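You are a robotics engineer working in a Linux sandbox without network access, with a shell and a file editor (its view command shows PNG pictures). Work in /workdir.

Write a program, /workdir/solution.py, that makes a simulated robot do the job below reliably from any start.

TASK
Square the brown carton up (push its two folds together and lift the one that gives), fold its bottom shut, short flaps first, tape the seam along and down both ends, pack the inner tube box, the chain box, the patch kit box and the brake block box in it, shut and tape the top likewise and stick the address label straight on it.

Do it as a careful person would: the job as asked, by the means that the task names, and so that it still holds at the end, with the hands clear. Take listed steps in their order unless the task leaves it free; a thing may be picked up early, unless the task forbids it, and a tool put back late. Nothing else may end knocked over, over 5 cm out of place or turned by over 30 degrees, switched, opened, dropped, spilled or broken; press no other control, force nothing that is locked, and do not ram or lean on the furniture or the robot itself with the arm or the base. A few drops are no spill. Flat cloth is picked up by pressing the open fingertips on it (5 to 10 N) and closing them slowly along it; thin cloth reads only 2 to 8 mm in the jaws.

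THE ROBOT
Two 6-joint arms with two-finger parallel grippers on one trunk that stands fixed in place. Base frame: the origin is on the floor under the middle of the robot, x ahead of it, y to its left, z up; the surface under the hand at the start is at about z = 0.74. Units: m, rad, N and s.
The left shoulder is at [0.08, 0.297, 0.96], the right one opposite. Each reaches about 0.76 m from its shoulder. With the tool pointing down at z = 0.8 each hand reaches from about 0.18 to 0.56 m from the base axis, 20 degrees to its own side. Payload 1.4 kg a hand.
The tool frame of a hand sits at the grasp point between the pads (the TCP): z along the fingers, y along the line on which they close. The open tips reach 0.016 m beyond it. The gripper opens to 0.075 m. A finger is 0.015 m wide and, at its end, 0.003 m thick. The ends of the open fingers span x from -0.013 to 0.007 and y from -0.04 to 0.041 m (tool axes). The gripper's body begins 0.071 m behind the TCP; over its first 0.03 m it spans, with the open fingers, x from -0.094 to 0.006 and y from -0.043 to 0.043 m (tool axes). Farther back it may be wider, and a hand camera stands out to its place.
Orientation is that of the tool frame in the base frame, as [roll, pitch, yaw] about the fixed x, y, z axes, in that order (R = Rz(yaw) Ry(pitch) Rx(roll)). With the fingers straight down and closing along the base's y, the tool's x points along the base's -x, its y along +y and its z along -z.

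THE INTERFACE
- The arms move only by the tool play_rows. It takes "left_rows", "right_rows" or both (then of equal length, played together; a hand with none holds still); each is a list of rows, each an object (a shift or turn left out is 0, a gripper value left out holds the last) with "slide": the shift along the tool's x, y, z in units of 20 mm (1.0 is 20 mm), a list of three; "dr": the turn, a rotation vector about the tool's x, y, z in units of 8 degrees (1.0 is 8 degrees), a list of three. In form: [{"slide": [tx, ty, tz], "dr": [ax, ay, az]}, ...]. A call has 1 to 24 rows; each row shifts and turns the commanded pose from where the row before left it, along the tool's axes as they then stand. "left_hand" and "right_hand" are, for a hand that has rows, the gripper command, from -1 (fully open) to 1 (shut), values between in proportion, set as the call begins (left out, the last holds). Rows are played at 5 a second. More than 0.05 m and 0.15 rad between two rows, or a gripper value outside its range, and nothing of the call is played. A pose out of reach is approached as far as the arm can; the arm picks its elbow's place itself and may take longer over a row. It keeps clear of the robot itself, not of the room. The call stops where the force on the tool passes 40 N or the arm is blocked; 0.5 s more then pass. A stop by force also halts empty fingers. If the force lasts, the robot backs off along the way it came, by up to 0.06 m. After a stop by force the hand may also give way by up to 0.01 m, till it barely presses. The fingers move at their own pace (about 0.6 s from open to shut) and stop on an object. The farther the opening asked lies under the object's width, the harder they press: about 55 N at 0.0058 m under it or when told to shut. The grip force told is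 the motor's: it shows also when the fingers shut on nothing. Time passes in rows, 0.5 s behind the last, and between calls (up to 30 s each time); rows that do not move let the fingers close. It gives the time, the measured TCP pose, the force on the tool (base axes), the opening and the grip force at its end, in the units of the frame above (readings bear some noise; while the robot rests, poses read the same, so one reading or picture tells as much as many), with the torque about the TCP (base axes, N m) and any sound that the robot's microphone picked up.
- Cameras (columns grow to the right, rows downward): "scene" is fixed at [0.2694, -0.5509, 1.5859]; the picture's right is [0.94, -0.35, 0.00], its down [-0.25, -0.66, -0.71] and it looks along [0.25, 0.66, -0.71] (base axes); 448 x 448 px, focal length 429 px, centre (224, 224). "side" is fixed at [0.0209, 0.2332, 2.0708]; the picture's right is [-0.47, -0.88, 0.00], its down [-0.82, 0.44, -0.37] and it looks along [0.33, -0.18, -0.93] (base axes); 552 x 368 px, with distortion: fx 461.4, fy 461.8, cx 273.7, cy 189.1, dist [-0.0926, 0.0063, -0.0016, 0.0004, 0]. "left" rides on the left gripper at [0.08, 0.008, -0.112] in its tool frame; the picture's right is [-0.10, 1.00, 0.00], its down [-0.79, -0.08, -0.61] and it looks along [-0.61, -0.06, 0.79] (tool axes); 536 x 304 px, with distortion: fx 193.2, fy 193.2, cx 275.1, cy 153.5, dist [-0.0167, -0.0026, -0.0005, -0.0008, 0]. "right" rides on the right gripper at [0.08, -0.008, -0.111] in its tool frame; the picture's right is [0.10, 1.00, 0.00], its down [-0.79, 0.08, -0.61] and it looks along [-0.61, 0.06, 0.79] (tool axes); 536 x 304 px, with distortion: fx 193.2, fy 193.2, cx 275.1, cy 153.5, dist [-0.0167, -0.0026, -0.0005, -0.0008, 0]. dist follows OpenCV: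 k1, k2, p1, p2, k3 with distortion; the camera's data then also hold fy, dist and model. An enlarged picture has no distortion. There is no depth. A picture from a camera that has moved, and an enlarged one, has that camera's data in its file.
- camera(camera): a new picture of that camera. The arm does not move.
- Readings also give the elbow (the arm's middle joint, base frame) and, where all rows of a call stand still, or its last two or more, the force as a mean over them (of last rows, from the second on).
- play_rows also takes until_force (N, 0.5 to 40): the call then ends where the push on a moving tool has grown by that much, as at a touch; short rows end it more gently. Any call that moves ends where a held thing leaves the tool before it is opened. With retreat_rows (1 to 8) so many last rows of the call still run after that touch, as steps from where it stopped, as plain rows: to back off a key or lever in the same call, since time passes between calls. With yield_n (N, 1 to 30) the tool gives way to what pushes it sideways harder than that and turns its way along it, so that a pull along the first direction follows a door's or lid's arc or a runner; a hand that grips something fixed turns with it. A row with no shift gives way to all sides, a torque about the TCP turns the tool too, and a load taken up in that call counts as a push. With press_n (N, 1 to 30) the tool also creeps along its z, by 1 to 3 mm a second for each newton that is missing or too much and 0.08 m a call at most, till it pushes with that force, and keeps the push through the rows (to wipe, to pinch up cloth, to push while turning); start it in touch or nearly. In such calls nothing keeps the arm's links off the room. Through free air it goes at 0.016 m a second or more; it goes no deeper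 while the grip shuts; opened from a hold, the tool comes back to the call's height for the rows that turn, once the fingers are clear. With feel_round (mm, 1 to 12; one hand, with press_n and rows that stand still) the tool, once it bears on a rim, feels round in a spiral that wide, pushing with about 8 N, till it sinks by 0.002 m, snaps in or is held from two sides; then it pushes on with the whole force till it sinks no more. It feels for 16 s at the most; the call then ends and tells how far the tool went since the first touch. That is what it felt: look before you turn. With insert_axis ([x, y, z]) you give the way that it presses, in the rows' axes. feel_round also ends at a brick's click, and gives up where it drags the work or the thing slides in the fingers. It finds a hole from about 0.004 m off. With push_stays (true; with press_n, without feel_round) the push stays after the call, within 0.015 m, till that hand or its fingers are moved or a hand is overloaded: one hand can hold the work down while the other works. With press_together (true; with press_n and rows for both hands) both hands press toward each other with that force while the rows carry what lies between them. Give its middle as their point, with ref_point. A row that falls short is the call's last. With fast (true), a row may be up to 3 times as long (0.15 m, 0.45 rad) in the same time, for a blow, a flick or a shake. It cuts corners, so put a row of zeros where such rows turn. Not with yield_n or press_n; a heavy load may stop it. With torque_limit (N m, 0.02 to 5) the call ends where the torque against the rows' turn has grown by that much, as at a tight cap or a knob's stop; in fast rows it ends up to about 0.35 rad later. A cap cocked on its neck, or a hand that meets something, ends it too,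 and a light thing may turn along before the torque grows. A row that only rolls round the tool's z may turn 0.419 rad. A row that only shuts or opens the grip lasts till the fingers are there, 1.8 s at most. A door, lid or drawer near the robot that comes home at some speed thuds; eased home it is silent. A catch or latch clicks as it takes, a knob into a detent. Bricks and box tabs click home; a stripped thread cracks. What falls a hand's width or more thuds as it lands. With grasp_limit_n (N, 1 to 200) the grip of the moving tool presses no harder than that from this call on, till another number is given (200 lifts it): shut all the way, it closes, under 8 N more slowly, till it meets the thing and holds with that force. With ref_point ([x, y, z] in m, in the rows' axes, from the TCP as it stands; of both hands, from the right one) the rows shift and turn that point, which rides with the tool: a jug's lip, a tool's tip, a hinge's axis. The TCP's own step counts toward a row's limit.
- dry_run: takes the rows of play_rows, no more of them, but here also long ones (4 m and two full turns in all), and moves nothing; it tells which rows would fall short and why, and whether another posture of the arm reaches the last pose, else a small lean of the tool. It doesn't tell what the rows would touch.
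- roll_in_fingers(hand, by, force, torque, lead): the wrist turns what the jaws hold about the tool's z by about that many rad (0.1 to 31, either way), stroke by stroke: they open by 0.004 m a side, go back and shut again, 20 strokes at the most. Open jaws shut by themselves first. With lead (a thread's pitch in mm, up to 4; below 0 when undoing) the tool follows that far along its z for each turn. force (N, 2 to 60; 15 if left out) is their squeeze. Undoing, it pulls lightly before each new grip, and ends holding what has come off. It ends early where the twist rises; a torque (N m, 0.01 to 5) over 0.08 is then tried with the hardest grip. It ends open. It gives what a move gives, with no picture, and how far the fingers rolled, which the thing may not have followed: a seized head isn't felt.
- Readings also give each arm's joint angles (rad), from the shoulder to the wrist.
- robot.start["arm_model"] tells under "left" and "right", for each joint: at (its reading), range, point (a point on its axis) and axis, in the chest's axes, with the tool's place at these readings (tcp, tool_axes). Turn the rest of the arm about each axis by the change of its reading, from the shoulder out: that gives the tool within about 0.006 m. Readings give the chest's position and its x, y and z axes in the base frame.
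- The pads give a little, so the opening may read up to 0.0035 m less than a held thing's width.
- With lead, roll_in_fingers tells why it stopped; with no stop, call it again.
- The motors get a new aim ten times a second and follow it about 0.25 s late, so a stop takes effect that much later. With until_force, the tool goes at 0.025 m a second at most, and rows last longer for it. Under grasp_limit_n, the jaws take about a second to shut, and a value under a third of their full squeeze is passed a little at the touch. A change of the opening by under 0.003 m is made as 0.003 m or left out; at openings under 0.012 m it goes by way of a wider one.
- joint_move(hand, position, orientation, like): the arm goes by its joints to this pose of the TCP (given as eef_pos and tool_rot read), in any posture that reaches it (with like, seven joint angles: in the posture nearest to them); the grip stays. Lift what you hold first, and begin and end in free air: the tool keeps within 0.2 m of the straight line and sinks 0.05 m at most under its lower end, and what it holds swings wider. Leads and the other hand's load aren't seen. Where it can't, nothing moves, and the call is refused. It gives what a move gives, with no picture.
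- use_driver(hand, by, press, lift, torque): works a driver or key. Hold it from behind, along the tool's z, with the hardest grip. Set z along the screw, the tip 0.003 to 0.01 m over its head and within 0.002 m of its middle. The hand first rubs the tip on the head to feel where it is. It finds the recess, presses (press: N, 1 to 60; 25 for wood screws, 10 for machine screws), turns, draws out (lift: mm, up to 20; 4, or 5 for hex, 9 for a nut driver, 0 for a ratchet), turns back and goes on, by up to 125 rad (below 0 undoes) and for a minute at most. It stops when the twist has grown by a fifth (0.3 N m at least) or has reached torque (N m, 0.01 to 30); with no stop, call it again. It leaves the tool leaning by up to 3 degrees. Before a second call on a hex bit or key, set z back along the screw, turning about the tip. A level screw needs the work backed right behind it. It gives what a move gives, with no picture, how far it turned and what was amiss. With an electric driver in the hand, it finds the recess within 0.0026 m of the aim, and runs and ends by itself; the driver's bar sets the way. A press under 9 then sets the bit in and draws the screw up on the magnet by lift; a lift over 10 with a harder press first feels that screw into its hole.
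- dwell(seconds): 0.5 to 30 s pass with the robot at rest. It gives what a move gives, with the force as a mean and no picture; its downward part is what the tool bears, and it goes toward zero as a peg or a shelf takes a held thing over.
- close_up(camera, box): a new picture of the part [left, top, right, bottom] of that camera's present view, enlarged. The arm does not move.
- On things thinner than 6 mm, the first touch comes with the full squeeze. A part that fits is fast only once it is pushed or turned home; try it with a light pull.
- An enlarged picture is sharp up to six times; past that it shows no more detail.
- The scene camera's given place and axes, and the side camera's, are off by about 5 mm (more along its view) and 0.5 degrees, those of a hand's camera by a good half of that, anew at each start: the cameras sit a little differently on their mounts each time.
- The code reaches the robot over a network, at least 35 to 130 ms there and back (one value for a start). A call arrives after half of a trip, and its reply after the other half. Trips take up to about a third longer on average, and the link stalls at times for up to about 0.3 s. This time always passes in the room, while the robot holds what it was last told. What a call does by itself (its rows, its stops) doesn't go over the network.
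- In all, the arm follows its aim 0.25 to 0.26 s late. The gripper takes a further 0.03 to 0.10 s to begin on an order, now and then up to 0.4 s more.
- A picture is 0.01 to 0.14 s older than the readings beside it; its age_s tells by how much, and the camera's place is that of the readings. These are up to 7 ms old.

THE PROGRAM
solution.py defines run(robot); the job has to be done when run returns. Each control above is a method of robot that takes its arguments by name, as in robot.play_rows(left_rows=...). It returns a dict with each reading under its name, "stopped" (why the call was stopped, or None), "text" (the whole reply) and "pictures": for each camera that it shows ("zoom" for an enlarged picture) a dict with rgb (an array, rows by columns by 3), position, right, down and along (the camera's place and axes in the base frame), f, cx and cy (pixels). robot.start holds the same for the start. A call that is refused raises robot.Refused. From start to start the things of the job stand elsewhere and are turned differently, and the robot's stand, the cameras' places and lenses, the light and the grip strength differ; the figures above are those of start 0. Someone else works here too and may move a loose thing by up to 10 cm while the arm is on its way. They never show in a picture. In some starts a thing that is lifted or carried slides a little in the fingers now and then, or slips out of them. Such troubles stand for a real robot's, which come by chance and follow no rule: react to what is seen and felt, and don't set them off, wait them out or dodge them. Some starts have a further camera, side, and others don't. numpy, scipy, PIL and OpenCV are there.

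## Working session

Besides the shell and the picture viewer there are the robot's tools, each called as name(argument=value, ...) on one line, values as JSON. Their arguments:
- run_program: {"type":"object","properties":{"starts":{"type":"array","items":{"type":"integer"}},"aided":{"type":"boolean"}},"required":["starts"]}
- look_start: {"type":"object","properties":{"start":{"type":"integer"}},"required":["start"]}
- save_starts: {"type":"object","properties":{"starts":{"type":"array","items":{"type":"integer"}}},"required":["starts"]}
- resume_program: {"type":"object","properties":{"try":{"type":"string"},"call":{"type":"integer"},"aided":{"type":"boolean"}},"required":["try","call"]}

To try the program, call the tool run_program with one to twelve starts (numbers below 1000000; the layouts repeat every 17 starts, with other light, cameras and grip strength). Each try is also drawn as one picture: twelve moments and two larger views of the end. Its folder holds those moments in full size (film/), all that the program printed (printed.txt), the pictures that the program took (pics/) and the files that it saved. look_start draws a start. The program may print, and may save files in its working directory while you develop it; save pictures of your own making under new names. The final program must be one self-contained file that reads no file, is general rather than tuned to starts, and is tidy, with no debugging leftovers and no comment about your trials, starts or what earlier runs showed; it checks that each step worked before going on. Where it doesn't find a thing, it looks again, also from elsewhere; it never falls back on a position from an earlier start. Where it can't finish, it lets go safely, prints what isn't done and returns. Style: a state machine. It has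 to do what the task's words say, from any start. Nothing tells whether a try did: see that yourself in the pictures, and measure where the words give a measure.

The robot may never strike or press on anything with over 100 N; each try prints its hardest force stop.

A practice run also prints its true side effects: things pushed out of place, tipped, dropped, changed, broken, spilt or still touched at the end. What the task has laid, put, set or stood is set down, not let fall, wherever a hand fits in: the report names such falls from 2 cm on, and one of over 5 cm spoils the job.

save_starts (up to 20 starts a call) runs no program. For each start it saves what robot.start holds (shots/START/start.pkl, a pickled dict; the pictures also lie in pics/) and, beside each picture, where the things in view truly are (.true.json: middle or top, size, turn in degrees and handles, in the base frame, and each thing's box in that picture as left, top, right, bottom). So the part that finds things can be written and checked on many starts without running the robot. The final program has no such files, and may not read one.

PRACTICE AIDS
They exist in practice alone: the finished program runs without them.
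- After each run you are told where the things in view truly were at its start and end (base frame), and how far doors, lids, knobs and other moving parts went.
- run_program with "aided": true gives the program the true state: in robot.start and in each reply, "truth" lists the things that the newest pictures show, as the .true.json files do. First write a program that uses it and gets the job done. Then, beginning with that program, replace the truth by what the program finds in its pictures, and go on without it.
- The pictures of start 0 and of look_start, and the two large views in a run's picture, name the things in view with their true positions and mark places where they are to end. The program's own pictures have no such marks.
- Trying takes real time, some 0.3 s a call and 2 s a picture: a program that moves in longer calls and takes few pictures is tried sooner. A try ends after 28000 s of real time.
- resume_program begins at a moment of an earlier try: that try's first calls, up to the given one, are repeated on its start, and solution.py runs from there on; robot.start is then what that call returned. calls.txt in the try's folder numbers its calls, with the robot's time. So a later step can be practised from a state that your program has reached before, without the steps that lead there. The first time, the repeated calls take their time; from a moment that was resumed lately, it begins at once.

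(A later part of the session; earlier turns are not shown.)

```bash
cd /workdir; tools/job.sh "None,troubles=0"; (tools/mockall.sh > /tmp/mockall.txt 2>&1 &) ; cat src/00_head.py src/10_arm.py src/20_things.py
```

```text
"""Squares up, folds, tapes, packs and labels a carton with two soft-jointed arms.

The file has five layers: arm geometry, models of the things on the table, posture
planning and motion, vision, and the state machine that does the job.
"""
from collections import Counter, namedtuple
from contextlib import suppress
from copy import copy
from functools import lru_cache
from itertools import cycle, product

import cv2
import numpy as np
from scipy.ndimage import maximum_filter1d
from scipy.spatial.transform import Rotation

DEG = np.pi / 180
TABLE = 0.74
AHEAD, LEFT, UP = np.eye(3)
ZERO = np.zeros(3)
DOWN = np.diag([-1.0, 1.0, -1.0])


class Trouble(Exception):
    """A step did not work out; the state machine decides what to do next."""


class Slip(Trouble):
    """A held thing has slid in the fingers, or out of them."""


def vec(*parts):
    return np.array(parts, float)


def norm(v):
    return np.linalg.norm(v, axis=-1)


def unit(v):
    return v / norm(v)[..., None]


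def dot(a, b):
    return np.sum(a * b, axis=-1)


def rotation(vector):
    vector = np.asarray(vector, float)
    return Rotation.from_rotvec(vector.reshape(-1, 3)).as_matrix().reshape(vector.shape + (3,))


def rotation_vector(matrix):
    return Rotation.from_matrix(matrix).as_rotvec()


def turn(axis, degrees):
    return rotation(np.asarray(degrees, float)[..., None] * DEG * axis)


def heading(degrees):
    return turn(UP, degrees) @ AHEAD


def bearing(v):
    return np.arctan2(v[1], v[0]) / DEG


def wrap(degrees, period=360):
    return (degrees + period / 2) % period - period / 2


def axes_from(z, x):
    """The right-handed frame with this z axis and an x axis as near to x as can be."""
    z = unit(z)
    x = unit(x - z * dot(z, x)[..., None])
    return np.stack(np.broadcast_arrays(x, np.cross(z, x), z), -1)


def grid(*ranges):
    """Every combination of the ranges, as one flat array for each."""
    return [part.ravel() for part in np.meshgrid(*ranges, indexing='ij')]


# ---------------------------------------------------------------- arm geometry

LOWER = vec(-2.58, -1.536, 0.035, -1.536, -1.536, -2.059)
UPPER = vec(2.58, 2.059, 3.054, 1.536, 1.536, 2.059)
UPPER_ARM, FOREARM, ELBOW_SET, WRIST_LINK = 0.264, 0.2523, 0.2402, 0.0741
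WRIST_TO_TCP = vec(0.044, 0, 0.1662)
STIFFNESS = vec(250, 200, 200, 10, 11, 10)           # of the servos, N m / rad
FRICTION = vec(1.2, 2.0, 2.0, 0.3, 0.2, 0.2)         # N m
SAG = vec(0, 0.0004, 0.0014, 0.006, 0.006, 0)        # give that the motors cannot read, rad / N m
LEAD = vec(0.1, 0.25, 0.2, 0.9, 0.7, 0.7) * DEG      # command ahead of a moving joint, for friction
LEVERS = vec(0.4, 0.4, 0.4, 0.2, 0.2, 0.1)           # about how far each joint moves the hand, m / rad
OPEN = 0.075
TIP = vec(0, 0, 0.016)
TIP_CORNERS = np.array([[x, y, 0.016] for x in (0.006, -0.010) for y in (-0.003, 0.003)])

# Spheres (x, y, z, radius) that fill the hand, in tool axes; a finger's y counts from its pad.
FINGER_SPHERES = np.array([
    [0.002, 0.004, -0.004, 0.005], [-0.022, 0.003, -0.004, 0.005],
    [-0.002, 0.009, -0.024, 0.010], [-0.025, 0.008, -0.024, 0.009], [-0.043, 0.004, -0.024, 0.006],
    [-0.006, 0.013, -0.044, 0.014], [-0.035, 0.013, -0.044, 0.014], [-0.063, 0.005, -0.044, 0.007],
    [-0.010, 0.018, -0.060, 0.018], [-0.040, 0.018, -0.060, 0.018], [-0.080, 0.008, -0.062, 0.012]])
HAND_SPHERES = np.array(
    [[x, y, -0.086, 0.019] for x in (-0.078, -0.044, -0.01) for y in (-0.026, 0.026)]
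    + [[x, 0, -0.116, 0.009] for x in np.linspace(-0.002, 0.064, 7)]
    + [[-0.044, 0, z, 0.033] for z in (-0.12, -0.16)] + [[0.086, y, -0.12, 0.019] for y in (-0.014, 0.014)])
LINK_RADII = vec(0.032, 0.036, 0.05, 0.038, 0.044, 0.044, 0.044, 0.044, 0.046, 0.035, 0.035)

Chain = namedtuple('Chain', 'position axes joint_axes joint_points')
Aim = namedtuple('Aim', 'point axes at force', defaults=(ZERO, ZERO))
Aim.__doc__ = 'The tool point `at` is to lie at `point`, and push there with `force`.'


class Arm:
    """One arm: its kinematics, how its readings are off, and what it was last told."""

    def __init__(self, name):
        self.name = name
        self.side = 1 if name == 'left' else -1
        self.base = vec(0.06, 0.3 * self.side, 0.96)
        self.offset = np.zeros(6)       # true joint angles less their readings
        self.shift = np.zeros(3)        # true place of the arm less its nominal one
        self.opening = OPEN
        self.cargo = np.zeros((0, 4))   # spheres of what the hand carries, in tool axes
        self.weight = (0.0, ZERO)       # its weight and centre
        self.read = self.sent = self.wanted = self.aim = None
        self.lead = np.zeros(6)
        self.trim = np.zeros(6)

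    def chain(self, q):
        """Forward kinematics of the nominal arm, for any stack of joint vectors."""
        q = np.moveaxis(q, -1, 0)[..., None]
        out = np.cos(q[0]) * AHEAD + np.sin(q[0]) * LEFT
        across = np.cross(UP, out)

        def ray(angle):
            return out * np.sin(angle) + UP * np.cos(angle)

        shoulder = self.base + 0.02 * out
        elbow = shoulder + UPPER_ARM * ray(q[1])
        cuff = elbow + FOREARM * ray(q[1] + q[2] - ELBOW_SET)
        link = ray(q[1] + q[2] + q[3])
        wrist = cuff + WRIST_LINK * link
        under = np.cross(across, link)
        z = link * np.cos(q[4]) + across * np.sin(q[4])
        x = under * np.cos(q[5]) + np.cross(z, under) * np.sin(q[5])
        axes = np.stack([x, np.cross(z, x), z], -1)
        return Chain(wrist + axes @ WRIST_TO_TCP, axes,
                     np.stack([UP + 0 * out, across, across, across, -under, z], -2),
                     np.stack([self.base + 0 * out, shoulder, elbow, cuff, wrist, wrist], -2))

    def joints(self, position, axes):
        """Inverse kinematics of the nominal arm; out of reach, the elbow comes out straight."""
        reach = position - axes @ WRIST_TO_TCP - self.base
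        out = unit(reach * vec(1, 1, 0))
        across = np.cross(UP, out)
        x, z = axes[..., 0], axes[..., 2]
        pitch = (np.arctan2(dot(z, out), z[..., 2]) + 0.5) % (2 * np.pi) - 0.5
        link = out * np.sin(pitch)[..., None] + UP * np.cos(pitch)[..., None]
        under = np.cross(across, link)
        cuff = reach - WRIST_LINK * link
        far, high = dot(cuff, out) - 0.02, cuff[..., 2]
        bend = np.arccos(np.clip(
            (far ** 2 + high ** 2 - UPPER_ARM ** 2 - FOREARM ** 2) / (2 * UPPER_ARM * FOREARM), -1, 1))
        shoulder = np.arctan2(far, high) - np.arctan2(FOREARM * np.sin(bend), UPPER_ARM + FOREARM * np.cos(bend))
        return np.stack([np.arctan2(out[..., 1], out[..., 0]), shoulder, bend + ELBOW_SET,
                         pitch - shoulder - bend - ELBOW_SET, np.arcsin(np.clip(dot(z, across), -1, 1)),
                         np.arctan2(dot(np.cross(under, x), z), dot(under, x))], -1)

    def weight_torque(self, q):
        """The torque of the arm's own weight on each joint."""
        chain = self.chain(q)
        _, shoulder, elbow, cuff, wrist, _ = np.moveaxis(chain.joint_points, -2, 0)
        z = chain.axes[..., 2]
        centres = np.stack([shoulder, (shoulder + elbow) / 2, (elbow + cuff) / 2,
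                            wrist + 0.05 * chain.joint_axes[..., 4, :], wrist + 0.03 * z, wrist + 0.09 * z], -2)
        beyond = np.triu(np.ones((6, 6))) * vec(0, 1.47, 0.98, 0.47, 0.35, 0.6) * 9.81
        moment = beyond @ centres - beyond.sum(1)[:, None] * chain.joint_points
        return dot(chain.joint_axes, np.cross(UP, moment))

    def true_joints(self, reading):
        return reading + self.offset + SAG * self.weight_torque(reading)

    def reading_for(self, q):
        return q - self.offset - SAG * self.weight_torque(q)

    def solve(self, aim):
        return self.joints(aim.point - dot(aim.axes, aim.at[..., None, :]) - self.shift, aim.axes)

    def aim_of(self, q, at=ZERO):
        chain = self.chain(q)
        return Aim(chain.position + self.shift + chain.axes @ at, chain.axes, at)

    def raised(self):
        """The aim at which the hand is up and out of the way."""
        return self.aim_of(vec(0, -25, 80, 80, 0, 0) * DEG)

    def measured(self, at=ZERO):
        """Where a tool point truly is now."""
        return self.aim_of(self.true_joints(self.read), at)

    def levers(self, q, at):
        """Rows: how a tool point moves with each joint; also the torque of a push there."""
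        chain = self.chain(q)
        point = chain.position + dot(chain.axes, at[..., None, :])
        return np.cross(chain.joint_axes, point[..., None, :] - chain.joint_points)

    def load_torque(self, q):
        return self.levers(q, self.weight[1]) @ (self.weight[0] * UP)

    def command_for(self, aim):
        """The joint command under which the servos hold this aim, its push and the load."""
        q = self.solve(aim)
        torque = dot(self.levers(q, aim.at), aim.force[..., None, :]) + self.load_torque(q)
        return self.reading_for(q) + torque * (1 / STIFFNESS + SAG)

    def push(self, at=TIP):
        """The force with which a tool point pushes, from how far the joints trail their command."""
        q = self.true_joints(self.read)
        torque = STIFFNESS * (self.sent - self.read) - self.load_torque(q)
        return np.linalg.lstsq(self.levers(q, at) / FRICTION[:, None], torque / FRICTION, rcond=None)[0]

    def load(self, hold, spheres, weight, balance):
        """Note a thing in the hand; the hold, its spheres and its point of balance are in the thing's frame."""
        self.cargo = np.c_[(spheres[:, :3] - hold.point) @ hold.axes + hold.at, spheres[:, 3]]
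        self.weight = (weight, (balance - hold.point) @ hold.axes + hold.at)

    def unload(self):
        self.cargo, self.weight = np.zeros((0, 4)), (0.0, ZERO)

    def spheres(self, q, opening=None):
        """Centres and radii of spheres that fill the arm, the hand and its cargo."""
        gap = vec(0, (self.opening if opening is None else opening) / 2, 0, 0)
        hand = np.vstack([FINGER_SPHERES + gap, (FINGER_SPHERES + gap) * vec(1, -1, 1, 1), HAND_SPHERES, self.cargo])
        chain = self.chain(q)
        _, shoulder, elbow, cuff, wrist, _ = np.moveaxis(chain.joint_points, -2, 0)
        motor = chain.joint_axes[..., 4, :]
        knuckle = elbow + 0.09 * np.cross(unit(cuff - elbow), chain.joint_axes[..., 1, :])
        links = [wrist + 0.03 * motor, wrist + 0.067 * motor, (wrist + cuff) / 2 + 0.037 * motor]
        links += [cuff + (knuckle - cuff) * part for part in (0, 0.2, 0.4, 0.6, 0.8)]
        links += [elbow + (shoulder - elbow) * part for part in (0, 0.3, 0.6)]
        centres = chain.position[..., None, :] + hand[:, :3] @ np.swapaxes(chain.axes, -1, -2)
        return np.concatenate([centres, np.stack(links, -2)], -2) + self.shift, np.r_[hand[:, 3], LINK_RADII]


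def joint_slack(command):
    """How far a joint command stays from the nearest stop or from a straight elbow."""
    return np.minimum(np.minimum(command - LOWER, UPPER - command).min(-1), command[..., 2] - ELBOW_SET - 0.2)


# ---------------------------------------------------------------- the things on the table

Block = namedtuple('Block', 'centre axes half margin', defaults=(0.0,))

BOARD = 0.0035                  # thickness of the card
LENGTH, WIDTH = 0.22, 0.16      # of the carton, inside
FLAP = 0.0795
SHORT_SIDES, LONG_SIDES = (0, 2), (1, 3)
TOP, BOTTOM = 1, -1


class Carton:
    """Four walls hinged into a tube, with a flap at both ends of each.

    Its x axis runs along the long walls and its z axis from bottom to top. The sides are
    numbered round z from the short wall at +x. The corner angle is 0 when flat, 90 when square.
    """

    def __init__(self, centre, axes, corner, flaps=None):
        self.centre, self.axes, self.corner = centre, axes, corner
        self.flaps = dict(flaps or {(side, end): 0.0 for side in range(4) for end in (TOP, BOTTOM)})

    def changed(self, centre=None, axes=None, corner=None, flaps=()):
        return Carton(self.centre if centre is None else centre, self.axes if axes is None else axes,
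                      self.corner if corner is None else corner, {**self.flaps, **dict(flaps)})

    def wall(self, side):
        """A wall as a block whose x axis points outward and whose z axis points to the top."""
        slant = heading(180 - self.corner)
        if side in SHORT_SIDES:
            middle, out, half = LENGTH / 2 * AHEAD, np.cross(slant, UP), vec(BOARD / 2, WIDTH / 2, 0.047)
        else:
            middle, out, half = WIDTH / 2 * slant, LEFT, vec(BOARD / 2, LENGTH / 2, 0.0507)
        sign = 1 if side < 2 else -1
        return Block(self.centre + sign * self.axes @ (middle + BOARD / 2 * out),
                     self.axes @ axes_from(UP, sign * out), half)

    def hinge(self, side, end):
        wall = self.wall(side)
        return wall.centre + end * wall.half[2] * wall.axes[:, 2]

    def flap(self, side, end, angle=None):
        """A flap as a block whose x axis points out of its outer face and whose z axis to its free edge."""
        wall = self.wall(side)
        axes = axes_from(end * wall.axes[:, 2], wall.axes[:, 0])
        axes = axes @ turn(LEFT, -(self.flaps[side, end] if angle is None else angle))
        return Block(self.hinge(side, end) + FLAP / 2 * axes[:, 2], axes,
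                     vec(BOARD / 2, wall.half[1] - 0.002, FLAP / 2))

    def blocks(self):
        return [self.wall(side) for side in range(4)] + [self.flap(*key) for key in self.flaps]

    def corners(self):
        return np.vstack([corners_of(block) for block in self.blocks()])

    def resting(self, gap=0.0):
        """The same carton with its lowest point this far over the table."""
        return self.changed(self.centre + (TABLE + gap - self.corners()[:, 2].min()) * UP)

    def at(self, place, course):
        """The same carton slid to a place on the table and turned so that it runs along this bearing."""
        return self.changed(vec(*place[:2], self.centre[2]), turn(UP, course - self.course()) @ self.axes)

    def tipped(self, angle):
        return self.changed(axes=turn(self.along(), angle) @ self.axes).resting()

    def toward(self, goal, part):
        return self.at(self.centre + (goal.centre - self.centre) * part,
                       self.course() + wrap(goal.course() - self.course()) * part)

    def bent(self, sides, angle):
        """The same carton with these of its upper flaps at another angle."""
        return self.changed(flaps={(side, self.upper_end()): angle for side in sides})

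    def squared(self):
        """The standing carton once its short flaps have pushed it square; both pairs of walls give alike."""
        return self.changed(axes=self.axes @ turn(UP, (90 - self.corner) / 2), corner=90) if self.upper_end() else self

    def course(self):
        return bearing(self.along()) % 360

    def left_side(self):
        """The short side that is nearer to the left arm."""
        return 0 if self.axes[:, 0] @ heading(110) > 0 else 2

    def side_of(self, arm):
        """The short side that is nearer to an arm."""
        return self.left_side() if arm.side > 0 else 2 - self.left_side()

    def along(self):
        """The direction of the long walls, toward the left arm."""
        return unit(self.axes[:, 0] * vec(1, 1, 0)) * (1 - self.left_side())

    def upper_end(self):
        """TOP or BOTTOM, or 0 while the carton lies on a wall."""
        return int(round(self.axes[2, 2]))

    def is_loose(self):
        """Whether no flap is bent in far enough to keep the walls square."""
        return max(self.flaps.values()) < 35

    def is_shut(self, angle=80):
        """Whether the carton stands with both upper long flaps bent in by more than this."""
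        return self.upper_end() and min(self.flaps[side, self.upper_end()] for side in LONG_SIDES) > angle

    def lid(self):
        """The outer face of the upper end once that is shut, with x along the seam."""
        return Block(self.centre + (0.0507 + BOARD / 2) * UP, axes_from(UP, self.along()),
                     vec(LENGTH / 2 + BOARD, WIDTH / 2 + BOARD, 0))

    def floor(self):
        """The inside of the shut bottom of the upright carton, with x along the seam."""
        return Block(vec(*self.centre[:2], TABLE + 2 * BOARD), self.lid().axes, vec(LENGTH / 2, WIDTH / 2, 0))

    def holds(self, point):
        """Whether a point lies in or over the upright carton."""
        floor = self.floor()
        return self.upper_end() == TOP and all((np.abs((point - floor.centre) @ floor.axes) < floor.half + 0.012)[:2])


def corners_of(block):
    return block.centre + (np.stack(grid(*[(-1, 1)] * 3), -1) * block.half) @ block.axes.T


def face_area(block):
    return 4 * np.sort(block.half)[1:].prod()


def moved(thing, old, new):
    """A block that has gone along with something as that went from its old pose to its new one."""
    change = new.axes @ old.axes.T
    return thing._replace(centre=new.centre + change @ (thing.centre - old.centre), axes=change @ thing.axes)


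def between(a, b, part):
    """The pose that lies this part of the way from one pose to another."""
    return Block(a.centre + (b.centre - a.centre) * part, a.axes @ rotation(rotation_vector(a.axes.T @ b.axes) * part), ZERO)


def apart(a, b):
    """About how far the edges of a thing lie apart in two of its poses."""
    return norm(a.centre - b.centre) + 0.1 * norm(rotation_vector(a.axes.T @ b.axes))


# The tape gun's frame: x from the handle toward the roller, z along the roller.
GUN_HALF = vec(0.1535, 0.0625, 0.029)
GUN_WEIGHT = 2.2
ROLL, ROLL_RADIUS = vec(0.037, 0.01, 0), 0.053
ROLLER, ROLLER_RADIUS = vec(0.1415, -0.0495, 0), 0.012
HANDLE, HANDLE_HALF = vec(-0.088, -0.017, 0), vec(0.064, 0.011, 0.014)
GUN_SPHERES = np.array([[*(ROLL + 0.028 * heading(angle)), 0.027] for angle in range(0, 360, 60)]
                       + [[-0.135, -0.017, 0, 0.02], [-0.1, -0.017, 0, 0.02], [0.11, -0.03, 0, 0.024]]
                       + [[*(ROLLER + side * UP), ROLLER_RADIUS] for side in (-0.02, 0.02)])

# The boxes, as they are to lie in the frame of the carton's floor: two stacks of two.
SLOTS = {'inner tube box': Block(vec(-0.053, 0, 0.021), np.eye(3), vec(0.055, 0.026, 0.021)),
         'chain box': Block(vec(0.062, 0, 0.015), np.eye(3), vec(0.044, 0.027, 0.015)),
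         'patch kit box': Block(vec(-0.06, 0, 0.054), np.eye(3), vec(0.034, 0.02, 0.012)),
         'brake block box': Block(vec(0.059, 0, 0.045), np.eye(3), vec(0.03, 0.021, 0.015))}
BOX_WEIGHTS = dict(zip(SLOTS, (1.3, 2.5, 0.3, 0.5)))

# The label's frame: x along its long side, from the end that stands out of the feeder.
LABEL_HALF, LABEL_HEIGHT = vec(0.057, 0.038, 0.0002), TABLE + 0.075
LABEL_SPHERES = np.array([[x, y, z, 0.022] for x, z in ((-0.02, 0), (0.015, -0.04)) for y in (-0.02, 0.02)])
FEEDER_HALF, SIGN_HALF = vec(0.059, 0.06, 0.036), vec(0.002, 0.21, 0.16)

LEVEL = np.eye(3)
ORIGIN = Block(ZERO, LEVEL, ZERO)
TABLE_SIZE = vec(0.65, 1.2)
TABLE_TOP = Block(vec(0.7, 0, TABLE - 0.1), LEVEL, vec(0.7, 1, 0.1), 0.003)
TRUNK = [Block(vec(0.02, 0, 0.825), LEVEL, vec(0.137, 0.45, 0.027), 0.015),
         Block(vec(0.02, 0, 0.875), LEVEL, vec(0.1, 0.37, 0.03), 0.015),
         Block(vec(-0.05, 0, 1.2), LEVEL, vec(0.027, 0.027, 0.5), 0.02)]
# Where things may stand before anything has been looked at: on the table, at its back and at its ends.
UNSEEN = TRUNK + [TABLE_TOP._replace(margin=0.1), Block(vec(0.8, 0, TABLE), LEVEL, vec(0.22, 1, 0.23)),
                  Block(vec(0.7, 0.49, 1), LEVEL, vec(0.5, 0.1, 1)), Block(vec(0.7, -0.65, 1), LEVEL, vec(0.5, 0.1, 1))]


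def gun_blocks(gun):
    parts = [Block(ROLL, turn(UP, angle), vec(0.05, 0.029, 0.029), 0.003) for angle in (0, 60, 120)]
    parts += [Block(vec(0.11, -0.028, 0), turn(UP, -30), vec(0.052, 0.018, 0.029), 0.003),
              Block(HANDLE, LEVEL, HANDLE_HALF, 0.002)]
    return [moved(part, ORIGIN, gun) for part in parts]


def load_of(name, thing):
    """Spheres that fill a carried thing, its weight, and its point of balance."""
    if name == 'gun':
        return GUN_SPHERES, GUN_WEIGHT, ROLL
    if name == 'label':
        return LABEL_SPHERES, 0, ZERO
    return np.c_[corners_of(ORIGIN._replace(half=thing.half - 0.008)), np.full(8, 0.012)], BOX_WEIGHTS[name], ZERO


def blocks_of(name, thing):
    if name == 'carton':
        return thing.blocks()
    return gun_blocks(thing) if name == 'gun' else [thing._replace(margin=0.01 if name == 'sign' else 0.004)]


class World:
    """Where the things on the table were last seen, by name; what is held, packed or stuck on is left out."""

    def __init__(self):
        self.things = {}
        self.walls = []
        self.table_edge = None

    @property
    def carton(self):
        return self.things['carton']

    def changed(self, name, thing):
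        """The world as it would be with one thing at another pose."""
        world = copy(self)
        world.things = {**self.things, name: thing}
        return world

    def screens(self, *names):
        """What may hide these things from a camera."""
        return TRUNK + [block for name, thing in self.things.items() if name not in names for block in blocks_of(name, thing)]

    def all_but(self, *names):
        """The obstacles on and round the table, without these things."""
        return self.walls + self.screens(*names)

    def clutter(self):
        return self.all_but('carton')

    def around(self):
        return [TABLE_TOP] + self.clutter()

    def everything(self):
        return [TABLE_TOP] + self.all_but()

    def has_room_for(self, carton, gap=0.012):
        """Whether the carton would stand firmly on the table and clear of everything else."""
        lattice = np.stack(grid((0,), np.linspace(-1, 1, 9), np.linspace(-1, 1, 4)), -1)
        points = np.vstack([block.centre + (lattice * block.half) @ block.axes.T for block in carton.blocks()])
        return carton.centre[0] > self.table_edge + 0.075 and clearance(points, 0, self.clutter()) > gap
```

```bash
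cd /workdir; cat src/30_plan.py src/40_motion.py
```

```text
# ---------------------------------------------------------------- posture planning

def clearance(centres, radii, blocks, others=None):
    """The least gap, less each block's margin, from a stack of sphere sets to blocks and other spheres."""
    least = np.full(centres.shape[:-2], 1.0)
    flat = centres.reshape(-1, 3).astype(np.float32)
    for block in blocks:
        outside = np.abs((flat - np.float32(block.centre)) @ np.float32(block.axes)) - np.float32(block.half)
        x, y, z = outside.T
        gap = np.sqrt(np.maximum(x, 0) ** 2 + np.maximum(y, 0) ** 2 + np.maximum(z, 0) ** 2)
        gap += np.minimum(np.maximum(np.maximum(x, y), z), 0)
        least = np.minimum(least, (gap.reshape(centres.shape[:-1]) - radii).min(-1) - block.margin)
    if others is not None:
        places, sizes = np.float32(others[0]), np.float32(others[1])
        square = dot(flat, flat)[:, None] - 2 * flat @ places.T + dot(places, places)
        gap = (np.sqrt(np.maximum(square, 0)) - sizes).min(-1)
        least = np.minimum(least, (gap.reshape(centres.shape[:-1]) - radii).min(-1))
    return least


def room_of(arm, q, command, blocks, others, opening=None):
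    """An arm's clearance as it truly stands, and as the robot reckons it from its commands."""
    true, radii = arm.spheres(q, opening)
    told = arm.spheres(command, opening)[0] - arm.shift
    return np.minimum(clearance(true, radii, blocks, others and (others.true, others.radii + 0.01)),
                      clearance(told, radii, TRUNK, others and (others.told, others.radii + 0.015)))


def all_attitudes():
    """Tool frames spread over every direction from straight down to a little over level."""
    frames = []
    for lean in range(0, 106, 15):
        count = max(1, round(24 * np.sin(lean * DEG)))
        toward, roll = grid(np.arange(count) * 360 / count, np.arange(0, 360, 20))
        frames.append(turn(UP, toward) @ turn(LEFT, -lean) @ turn(UP, roll) @ DOWN)
    return np.concatenate(frames)


ATTITUDES = all_attitudes()
STEEP = ATTITUDES[ATTITUDES[:, 2, 2] < -0.85]
TIGHT = 50.0    # a plan that costs this much leaves no room for error, and is only taken for want of a better one
UNFIT = 5000.0  # one that costs this much breaks a joint stop or runs into something

Sweep = namedtuple('Sweep', 'true told radii')
Stage = namedtuple('Stage', 'aims blocks cost others', defaults=(0.0, None))
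Stage.__doc__ = 'One waypoint: a stack of aims to choose from, the obstacles then, and a cost for each aim.'


def touch_aims(point, direction, attitudes=ATTITUDES, force=0.0):
    """Aims that put the leading corner of the shut fingertips on a point, pushing along a direction."""
    corner = TIP_CORNERS[np.argmax(direction @ attitudes @ TIP_CORNERS.T, -1)]
    return Aim(point, attitudes, corner, force * direction)


def placed(aims, frame):
    """Aims that are given in a thing's own frame, in the base frame."""
    return Aim(frame.centre + aims.point @ frame.axes.T, frame.axes @ aims.axes, aims.at, aims.force @ frame.axes.T)


def carried(aim, old, new):
    """An aim that has gone along with a thing from its old pose to its new one."""
    return placed(Aim((aim.point - old.centre) @ old.axes, old.axes.T @ aim.axes, aim.at, aim.force @ old.axes), new)


def pick(aims, index):
    count = max(len(aims.axes) if aims.axes.ndim == 3 else 1, len(np.atleast_2d(aims.point)))
    return Aim(*(np.broadcast_to(part, (count,) + shape)[index]
                 for part, shape in zip(aims, ((3,), (3, 3), (3,), (3,)))))


def stack(aims):
    return Aim(*map(np.array, zip(*aims)))


def sweep_of(arm, q, command, opening=None):
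    (true, radii), (told, _) = arm.spheres(q, opening), arm.spheres(command, opening)
    return Sweep(true.reshape(-1, 3), told.reshape(-1, 3) - arm.shift, np.resize(radii, true.size // 3))


def swept(arm, aims, opening=None):
    """The spheres of an arm at all these aims together."""
    return sweep_of(arm, arm.solve(stack(aims)), arm.command_for(stack(aims)), opening)


def posture_costs(arm, stage, opening=None):
    """The joints for each aim of a stage, and a cost that grows near stops and obstacles."""
    q, command = np.atleast_2d(arm.solve(stage.aims), arm.command_for(stage.aims))
    slack = joint_slack(command)
    cost = 15 * np.maximum(0.3 - slack, 0) ** 2 + TIGHT * (slack < 0.03) + UNFIT * (slack < 0) + stage.cost
    worth = np.argsort(cost)[:max(20, np.sum(cost < UNFIT))]
    gap = np.full(len(q), -0.05)
    gap[worth] = room_of(arm, q[worth], command[worth], stage.blocks, stage.others, opening)
    return q, cost + 4000 * np.maximum(0.015 - gap, 0) ** 2 + TIGHT * (gap < 0) + UNFIT * (gap < -0.006)


def way_cost(arm, aims, blocks, opening=None, others=None):
    costs = posture_costs(arm, Stage(stack(aims), blocks, 0, others), opening)[1]
    return costs.max() + costs.mean()


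def choose(arm, stages, opening=None, rigid=False):
    """The cheapest smooth run of aims, one from each stage (if rigid, the same one), and its cost."""
    solved = [posture_costs(arm, stage, opening) for stage in stages]
    if rigid:
        costs = np.array(np.broadcast_arrays(*(cost for _, cost in solved)))
        total = costs.max(0) + costs.mean(0)
        return [pick(stage.aims, total.argmin()) for stage in stages], total.min()
    kept = [np.argsort(cost)[:400] for _, cost in solved]
    total, came_from = solved[0][1][kept[0]], []
    for i in range(1, len(stages)):
        before, after = solved[i - 1][0][kept[i - 1]], solved[i][0][kept[i]]
        change = dot(before, before)[:, None] - 2 * before @ after.T + dot(after, after)
        options = total[:, None] + 3 * change + 6 * change ** 2
        came_from.append(options.argmin(0))
        total = options.min(0) + solved[i][1][kept[i]]
    route = [total.argmin()]
    for links in came_from[::-1]:
        route.insert(0, links[route[0]])
    return [pick(stage.aims, keep[i]) for stage, keep, i in zip(stages, kept, route)], total.min()


def cheapest(plans):
    return min(plans, key=lambda pair: pair[1])


def best_of(plans, what):
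    """The cheapest of some (plan, cost) pairs, provided that it can be carried out."""
    plan, cost = cheapest(plans)
    if cost >= UNFIT:
        raise Trouble(f'no posture serves to {what}')
    return plan


def search(options, rate, enough, most=30):
    """Rate (option, cost) pairs further, cheapest first, until one adds little enough; give the best pair."""
    best = (None, np.inf)
    for option, cost in sorted(options, key=lambda pair: pair[1])[:most]:
        if best[1] <= cost + enough or best[0] and cost >= UNFIT:
            break
        plan, more = rate(option)
        best = cheapest([best, (plan, cost + more)])
    return best


def find_route(arm, start, goal, blocks, others):
    """Joint vectors that lead through free air from one posture to another, as far from things as they can."""
    def room(q):
        return room_of(arm, q, q - arm.offset, blocks, others)

    def length(a, b):
        return norm((b - a) * LEVERS)

    def free(a, b, count=13):
        """Whether the straight way in joint space keeps its distance; less will do near an end that has less."""
        a, b = np.broadcast_arrays(a, b)
        part, span = np.linspace(0, 1, count), length(a, b)[..., None]
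        gaps = room(a[..., None, :] + (b - a)[..., None, :] * part[:, None])
        needed = [np.maximum(gap + 0.06 * away, np.minimum(gap + 0.3 * away, 0.004)) - 0.002
                  for gap, away in ((gaps[..., :1], span * part), (gaps[..., -1:], span * (1 - part)))]
        return np.all(gaps >= np.minimum(distance, np.minimum(*needed)), -1)

    def routes(spread):
        yield [goal]
        stops = start + (goal - start) * random.beta(0.6, 0.6, (500, 1)) + random.normal(0, spread, (500, 6)) / LEVERS
        stops = stops[(joint_slack(arm.reading_for(stops)) > 0.1) & (length(stops, arm.solve(arm.aim_of(stops))) < 1e-6)]
        stops = stops[(room(stops) > distance + 0.008) & (stops[:, 1:4].sum(1) > 0.3)][:150]
        stops = stops[np.argsort(length(start, stops) + length(stops, goal))]
        firsts, lasts = free(start, stops), free(stops, goal)
        yield from ([stop, goal] for stop in stops[firsts & lasts])
        seconds = stops[lasts][:25]
        for first in stops[firsts][:12]:
            yield from ([first, second, goal] for second in seconds[free(first, seconds)][:3])

    random = np.random.default_rng(0)
    for distance, spread in [*product((0.026, 0.012), (0.03, 0.07, 0.14)), (0.012, 0.22)]:
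        for route in routes(spread):
            if all(free(a, b, 3 + int(length(a, b) / 0.003)) for a, b in zip([start] + route, route)):
                return route
    raise Trouble(f'the {arm.name} arm has no free way')


# ---------------------------------------------------------------- motion

def shifted(aim, shift, force=ZERO):
    return aim._replace(point=aim.point + shift, force=force)


def blend(a, b, part):
    """The aim that lies this part of the way from a to b, with b's tool point going straight."""
    start = a.point + a.axes @ (b.at - a.at)
    return Aim(start + (b.point - start) * part, a.axes @ rotation(rotation_vector(a.axes.T @ b.axes) * part),
               b.at, a.force + (b.force - a.force) * part)


class Hands:
    """Turns aims in true coordinates into rows for the robot, and keeps track of the replies."""

    def __init__(self, robot):
        self.robot = robot
        self.left, self.right = self.arms = Arm('left'), Arm('right')
        self.reply, self.sounds = None, ''
        self.caution = 0.0      # how much farther than usual the arms keep apart, after the robot has objected
        self.note(robot.start)
        for arm in self.arms:
            self.restart(arm)

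    def other(self, arm):
        return self.right if arm is self.left else self.left

    def note(self, reply):
        self.reply = reply
        self.sounds += reply['text'].partition('heard:')[2].partition('\n')[0]
        for arm in self.arms:
            axes = Rotation.from_euler('xyz', reply[arm.name + '_tool_rot']).as_matrix()
            arm.read = arm.joints(np.array(reply[arm.name + '_eef_pos']), axes)

    def listen(self):
        """What has been heard since this was last asked."""
        sounds, self.sounds = self.sounds, ''
        return sounds

    def width(self, arm):
        return self.reply[arm.name + '_gripper_width']

    def bites(self, arm):
        """Whether something keeps the jaws wider than they were told to be."""
        return self.width(arm) > arm.opening + 0.001

    @staticmethod
    def restart(arm):
        """Take the measured pose as the commanded one, as the robot does after a stop."""
        arm.sent = arm.wanted = arm.read
        arm.aim = arm.measured()
        arm.lead, arm.trim = np.zeros(6), np.zeros(6)

    def hold_still(self, *arms):
        """Command the poses that arms have come to, since after a fault the last command is not known."""
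        for arm in arms:
            with suppress(self.robot.Refused):
                self.note(self.robot.joint_move(hand=arm.name, position=list(self.reply[arm.name + '_eef_pos']),
                                                orientation=list(self.reply[arm.name + '_tool_rot'])))
            self.restart(arm)

    @staticmethod
    def row(arm, aim):
        """The row that takes an arm on to the next aim."""
        wanted = arm.command_for(aim)
        arm.trim = arm.trim * np.exp(-np.abs(wanted + arm.trim - arm.wanted).max() / 0.5)
        wanted = wanted + arm.trim
        arm.lead = np.clip(arm.lead + 5 * (wanted - arm.wanted), -LEAD, LEAD)
        sent = np.clip(wanted + arm.lead, LOWER + 0.01, UPPER - 0.01)
        old, new = arm.chain(arm.sent), arm.chain(sent)
        arm.aim, arm.wanted, arm.sent = aim, wanted, sent
        return {'slide': ((new.position - old.position) @ old.axes / 0.02).tolist(),
                'dr': (rotation_vector(old.axes.T @ new.axes) / (8 * DEG)).tolist()}

    def play(self, ways, options):
        """Play a row for each aim, in one call; tell what went wrong, if anything."""
        rows = {arm.name + '_rows': [self.row(arm, aim) for aim in way] for arm, way in ways.items()}
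        try:
            self.note(self.robot.play_rows(**rows, **options))
        except self.robot.Refused as refusal:
            return str(refusal)
        return self.reply['stopped'] or ' '.join(line for line in self.reply['text'].splitlines() if 'out of reach' in line)

    def move(self, paths, step=0.025, grip=None, rest=0, **options):
        """Take the arms through their aims side by side, at most `step` metres a row."""
        grip = grip or {}
        paths = {arm: path if isinstance(path, list) else [path] for arm, path in paths.items()}
        paths = {**{arm: [arm.aim] for arm in grip}, **paths}
        ways = {arm: [arm.aim] for arm in paths}
        for i in range(max(map(len, paths.values()))):
            goals = {arm: path[min(i, len(path) - 1)] for arm, path in paths.items()}
            count = 1
            for arm, goal in goals.items():
                old = arm.chain(arm.command_for(ways[arm][-1]) if i else arm.sent)
                new = arm.chain(arm.command_for(goal) + (0 if i else arm.trim + arm.lead))
                angle = norm(rotation_vector(old.axes.T @ new.axes))
                count = max(count, int(np.ceil(max(norm(new.position - old.position) / step,
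                                                   angle / min(0.085, 7 * step)))))
            for arm, goal in goals.items():
                ways[arm] += [blend(ways[arm][-1], goal, k / count) for k in range(1, count + 1)]
        ways = {arm: way[1:] + way[-1:] * rest for arm, way in ways.items()}
        for arm, opening in grip.items():
            arm.opening = opening
            options[arm.name + '_hand'] = float(np.clip(1 - 2 * opening / OPEN, -1, 1))
        for first in range(0, max(map(len, ways.values())), 24):
            fault = self.play({arm: way[first:first + 24] for arm, way in ways.items()}, options)
            if fault and 'this posture; short by 0.0 m' in fault:     # the tool has only been leant a little
                aims = {arm: arm.aim for arm in ways}
                self.hold_still(*ways)
                fault = self.play({arm: [blend(arm.aim, aim, 0.5), aim] for arm, aim in aims.items()}, {})
            if fault:
                self.caution += 0.012 * ('other arm' in fault)
                self.hold_still(*self.arms)
                raise (Slip if 'left the tool' in fault else Trouble)(f'a move was cut short: {fault}')

    def settle(self, *arms, within=0.0015, tries=3):
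        """Trim away what friction has left between the aim and the tool, except along its push."""
        for _ in range(tries):
            unsettled = []
            for arm in arms:
                q = arm.solve(arm.aim)
                levers = arm.levers(q, arm.aim.at)
                error = q - arm.true_joints(arm.read) + SAG * (levers @ arm.aim.force + arm.load_torque(q))
                if arm.aim.force.any():
                    along = levers @ arm.aim.force
                    error -= along / STIFFNESS * (along @ error) / (along @ (along / STIFFNESS))
                if norm(error @ levers) > within or np.abs(error).max() > 10 * within:
                    arm.trim = arm.trim + 0.8 * np.clip(error, -0.04, 0.04)
                    unsettled.append(arm)
            if not unsettled:
                return
            self.move({arm: arm.aim for arm in unsettled})

    def grip(self, arm, opening, force=200):
        """Open or shut the jaws where they are, and give the width that they come to."""
        self.move({}, grip={arm: opening}, rest=3 if force == 200 else 7, grasp_limit_n=force)
        return self.width(arm)

    def feel_table(self, aims):
        """Set shut fingertips on the table; give, for each hand, by how much its height reads too great."""
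        def lowest(aim):
            return (aim.point + (TIP_CORNERS - aim.at) @ aim.axes.T)[:, 2].min() - TABLE

        aims = {arm: shifted(aim, -lowest(aim) * UP) for arm, aim in aims.items()}
        self.move({arm: [shifted(aim, 0.006 * UP), shifted(aim, -0.003 * UP, -3 * UP), shifted(aim, -0.002 * UP, -UP)]
                   for arm, aim in aims.items()}, step=0.008)
        return {arm: lowest(arm.measured()) for arm in aims}

    def feel_ahead(self, arm, direction, reach, step):
        """Creep along a direction until the tool stays two steps behind its aim; give how far it got."""
        start = arm.aim
        for way in np.arange(2 * step, reach + step / 2, step):
            self.move({arm: shifted(start, way * direction)})
            reached = (arm.measured(start.at).point - start.point) @ direction
            if way - reached > 2 * step:
                break
        return reached

    def spheres_of_other(self, arm):
        other = self.other(arm)
        sweep = sweep_of(other, other.true_joints(other.read), other.sent)
        return sweep._replace(radii=sweep.radii + self.caution)

    def travel(self, arm, goal, blocks, opening=None, rest=0):
        """Take one arm through free air to an aim; the jaws narrow before it sets out, or widen when it is there."""
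        if opening is not None and opening < arm.opening:
            self.grip(arm, opening)
        q, path = arm.solve(arm.aim), []
        if room_of(arm, arm.solve(goal), arm.command_for(goal), [], self.spheres_of_other(arm)) < -0.008:
            raise Trouble(f'the {arm.name} arm would run into the robot')
        for stop in find_route(arm, q, arm.solve(goal), blocks, self.spheres_of_other(arm)):
            count = int(np.ceil(np.abs(stop - q).max() / 0.17 + 1e-9))
            path += [arm.aim_of(q + (stop - q) * k / count) for k in range(1, count + 1)]
            q = stop
        if norm(arm.command_for(goal) - arm.command_for(arm.aim)) > 1e-4:
            self.move({arm: path[:-1] + [goal]}, step=0.04, rest=rest)
        if opening is not None and opening > arm.opening:
            self.grip(arm, opening)
```

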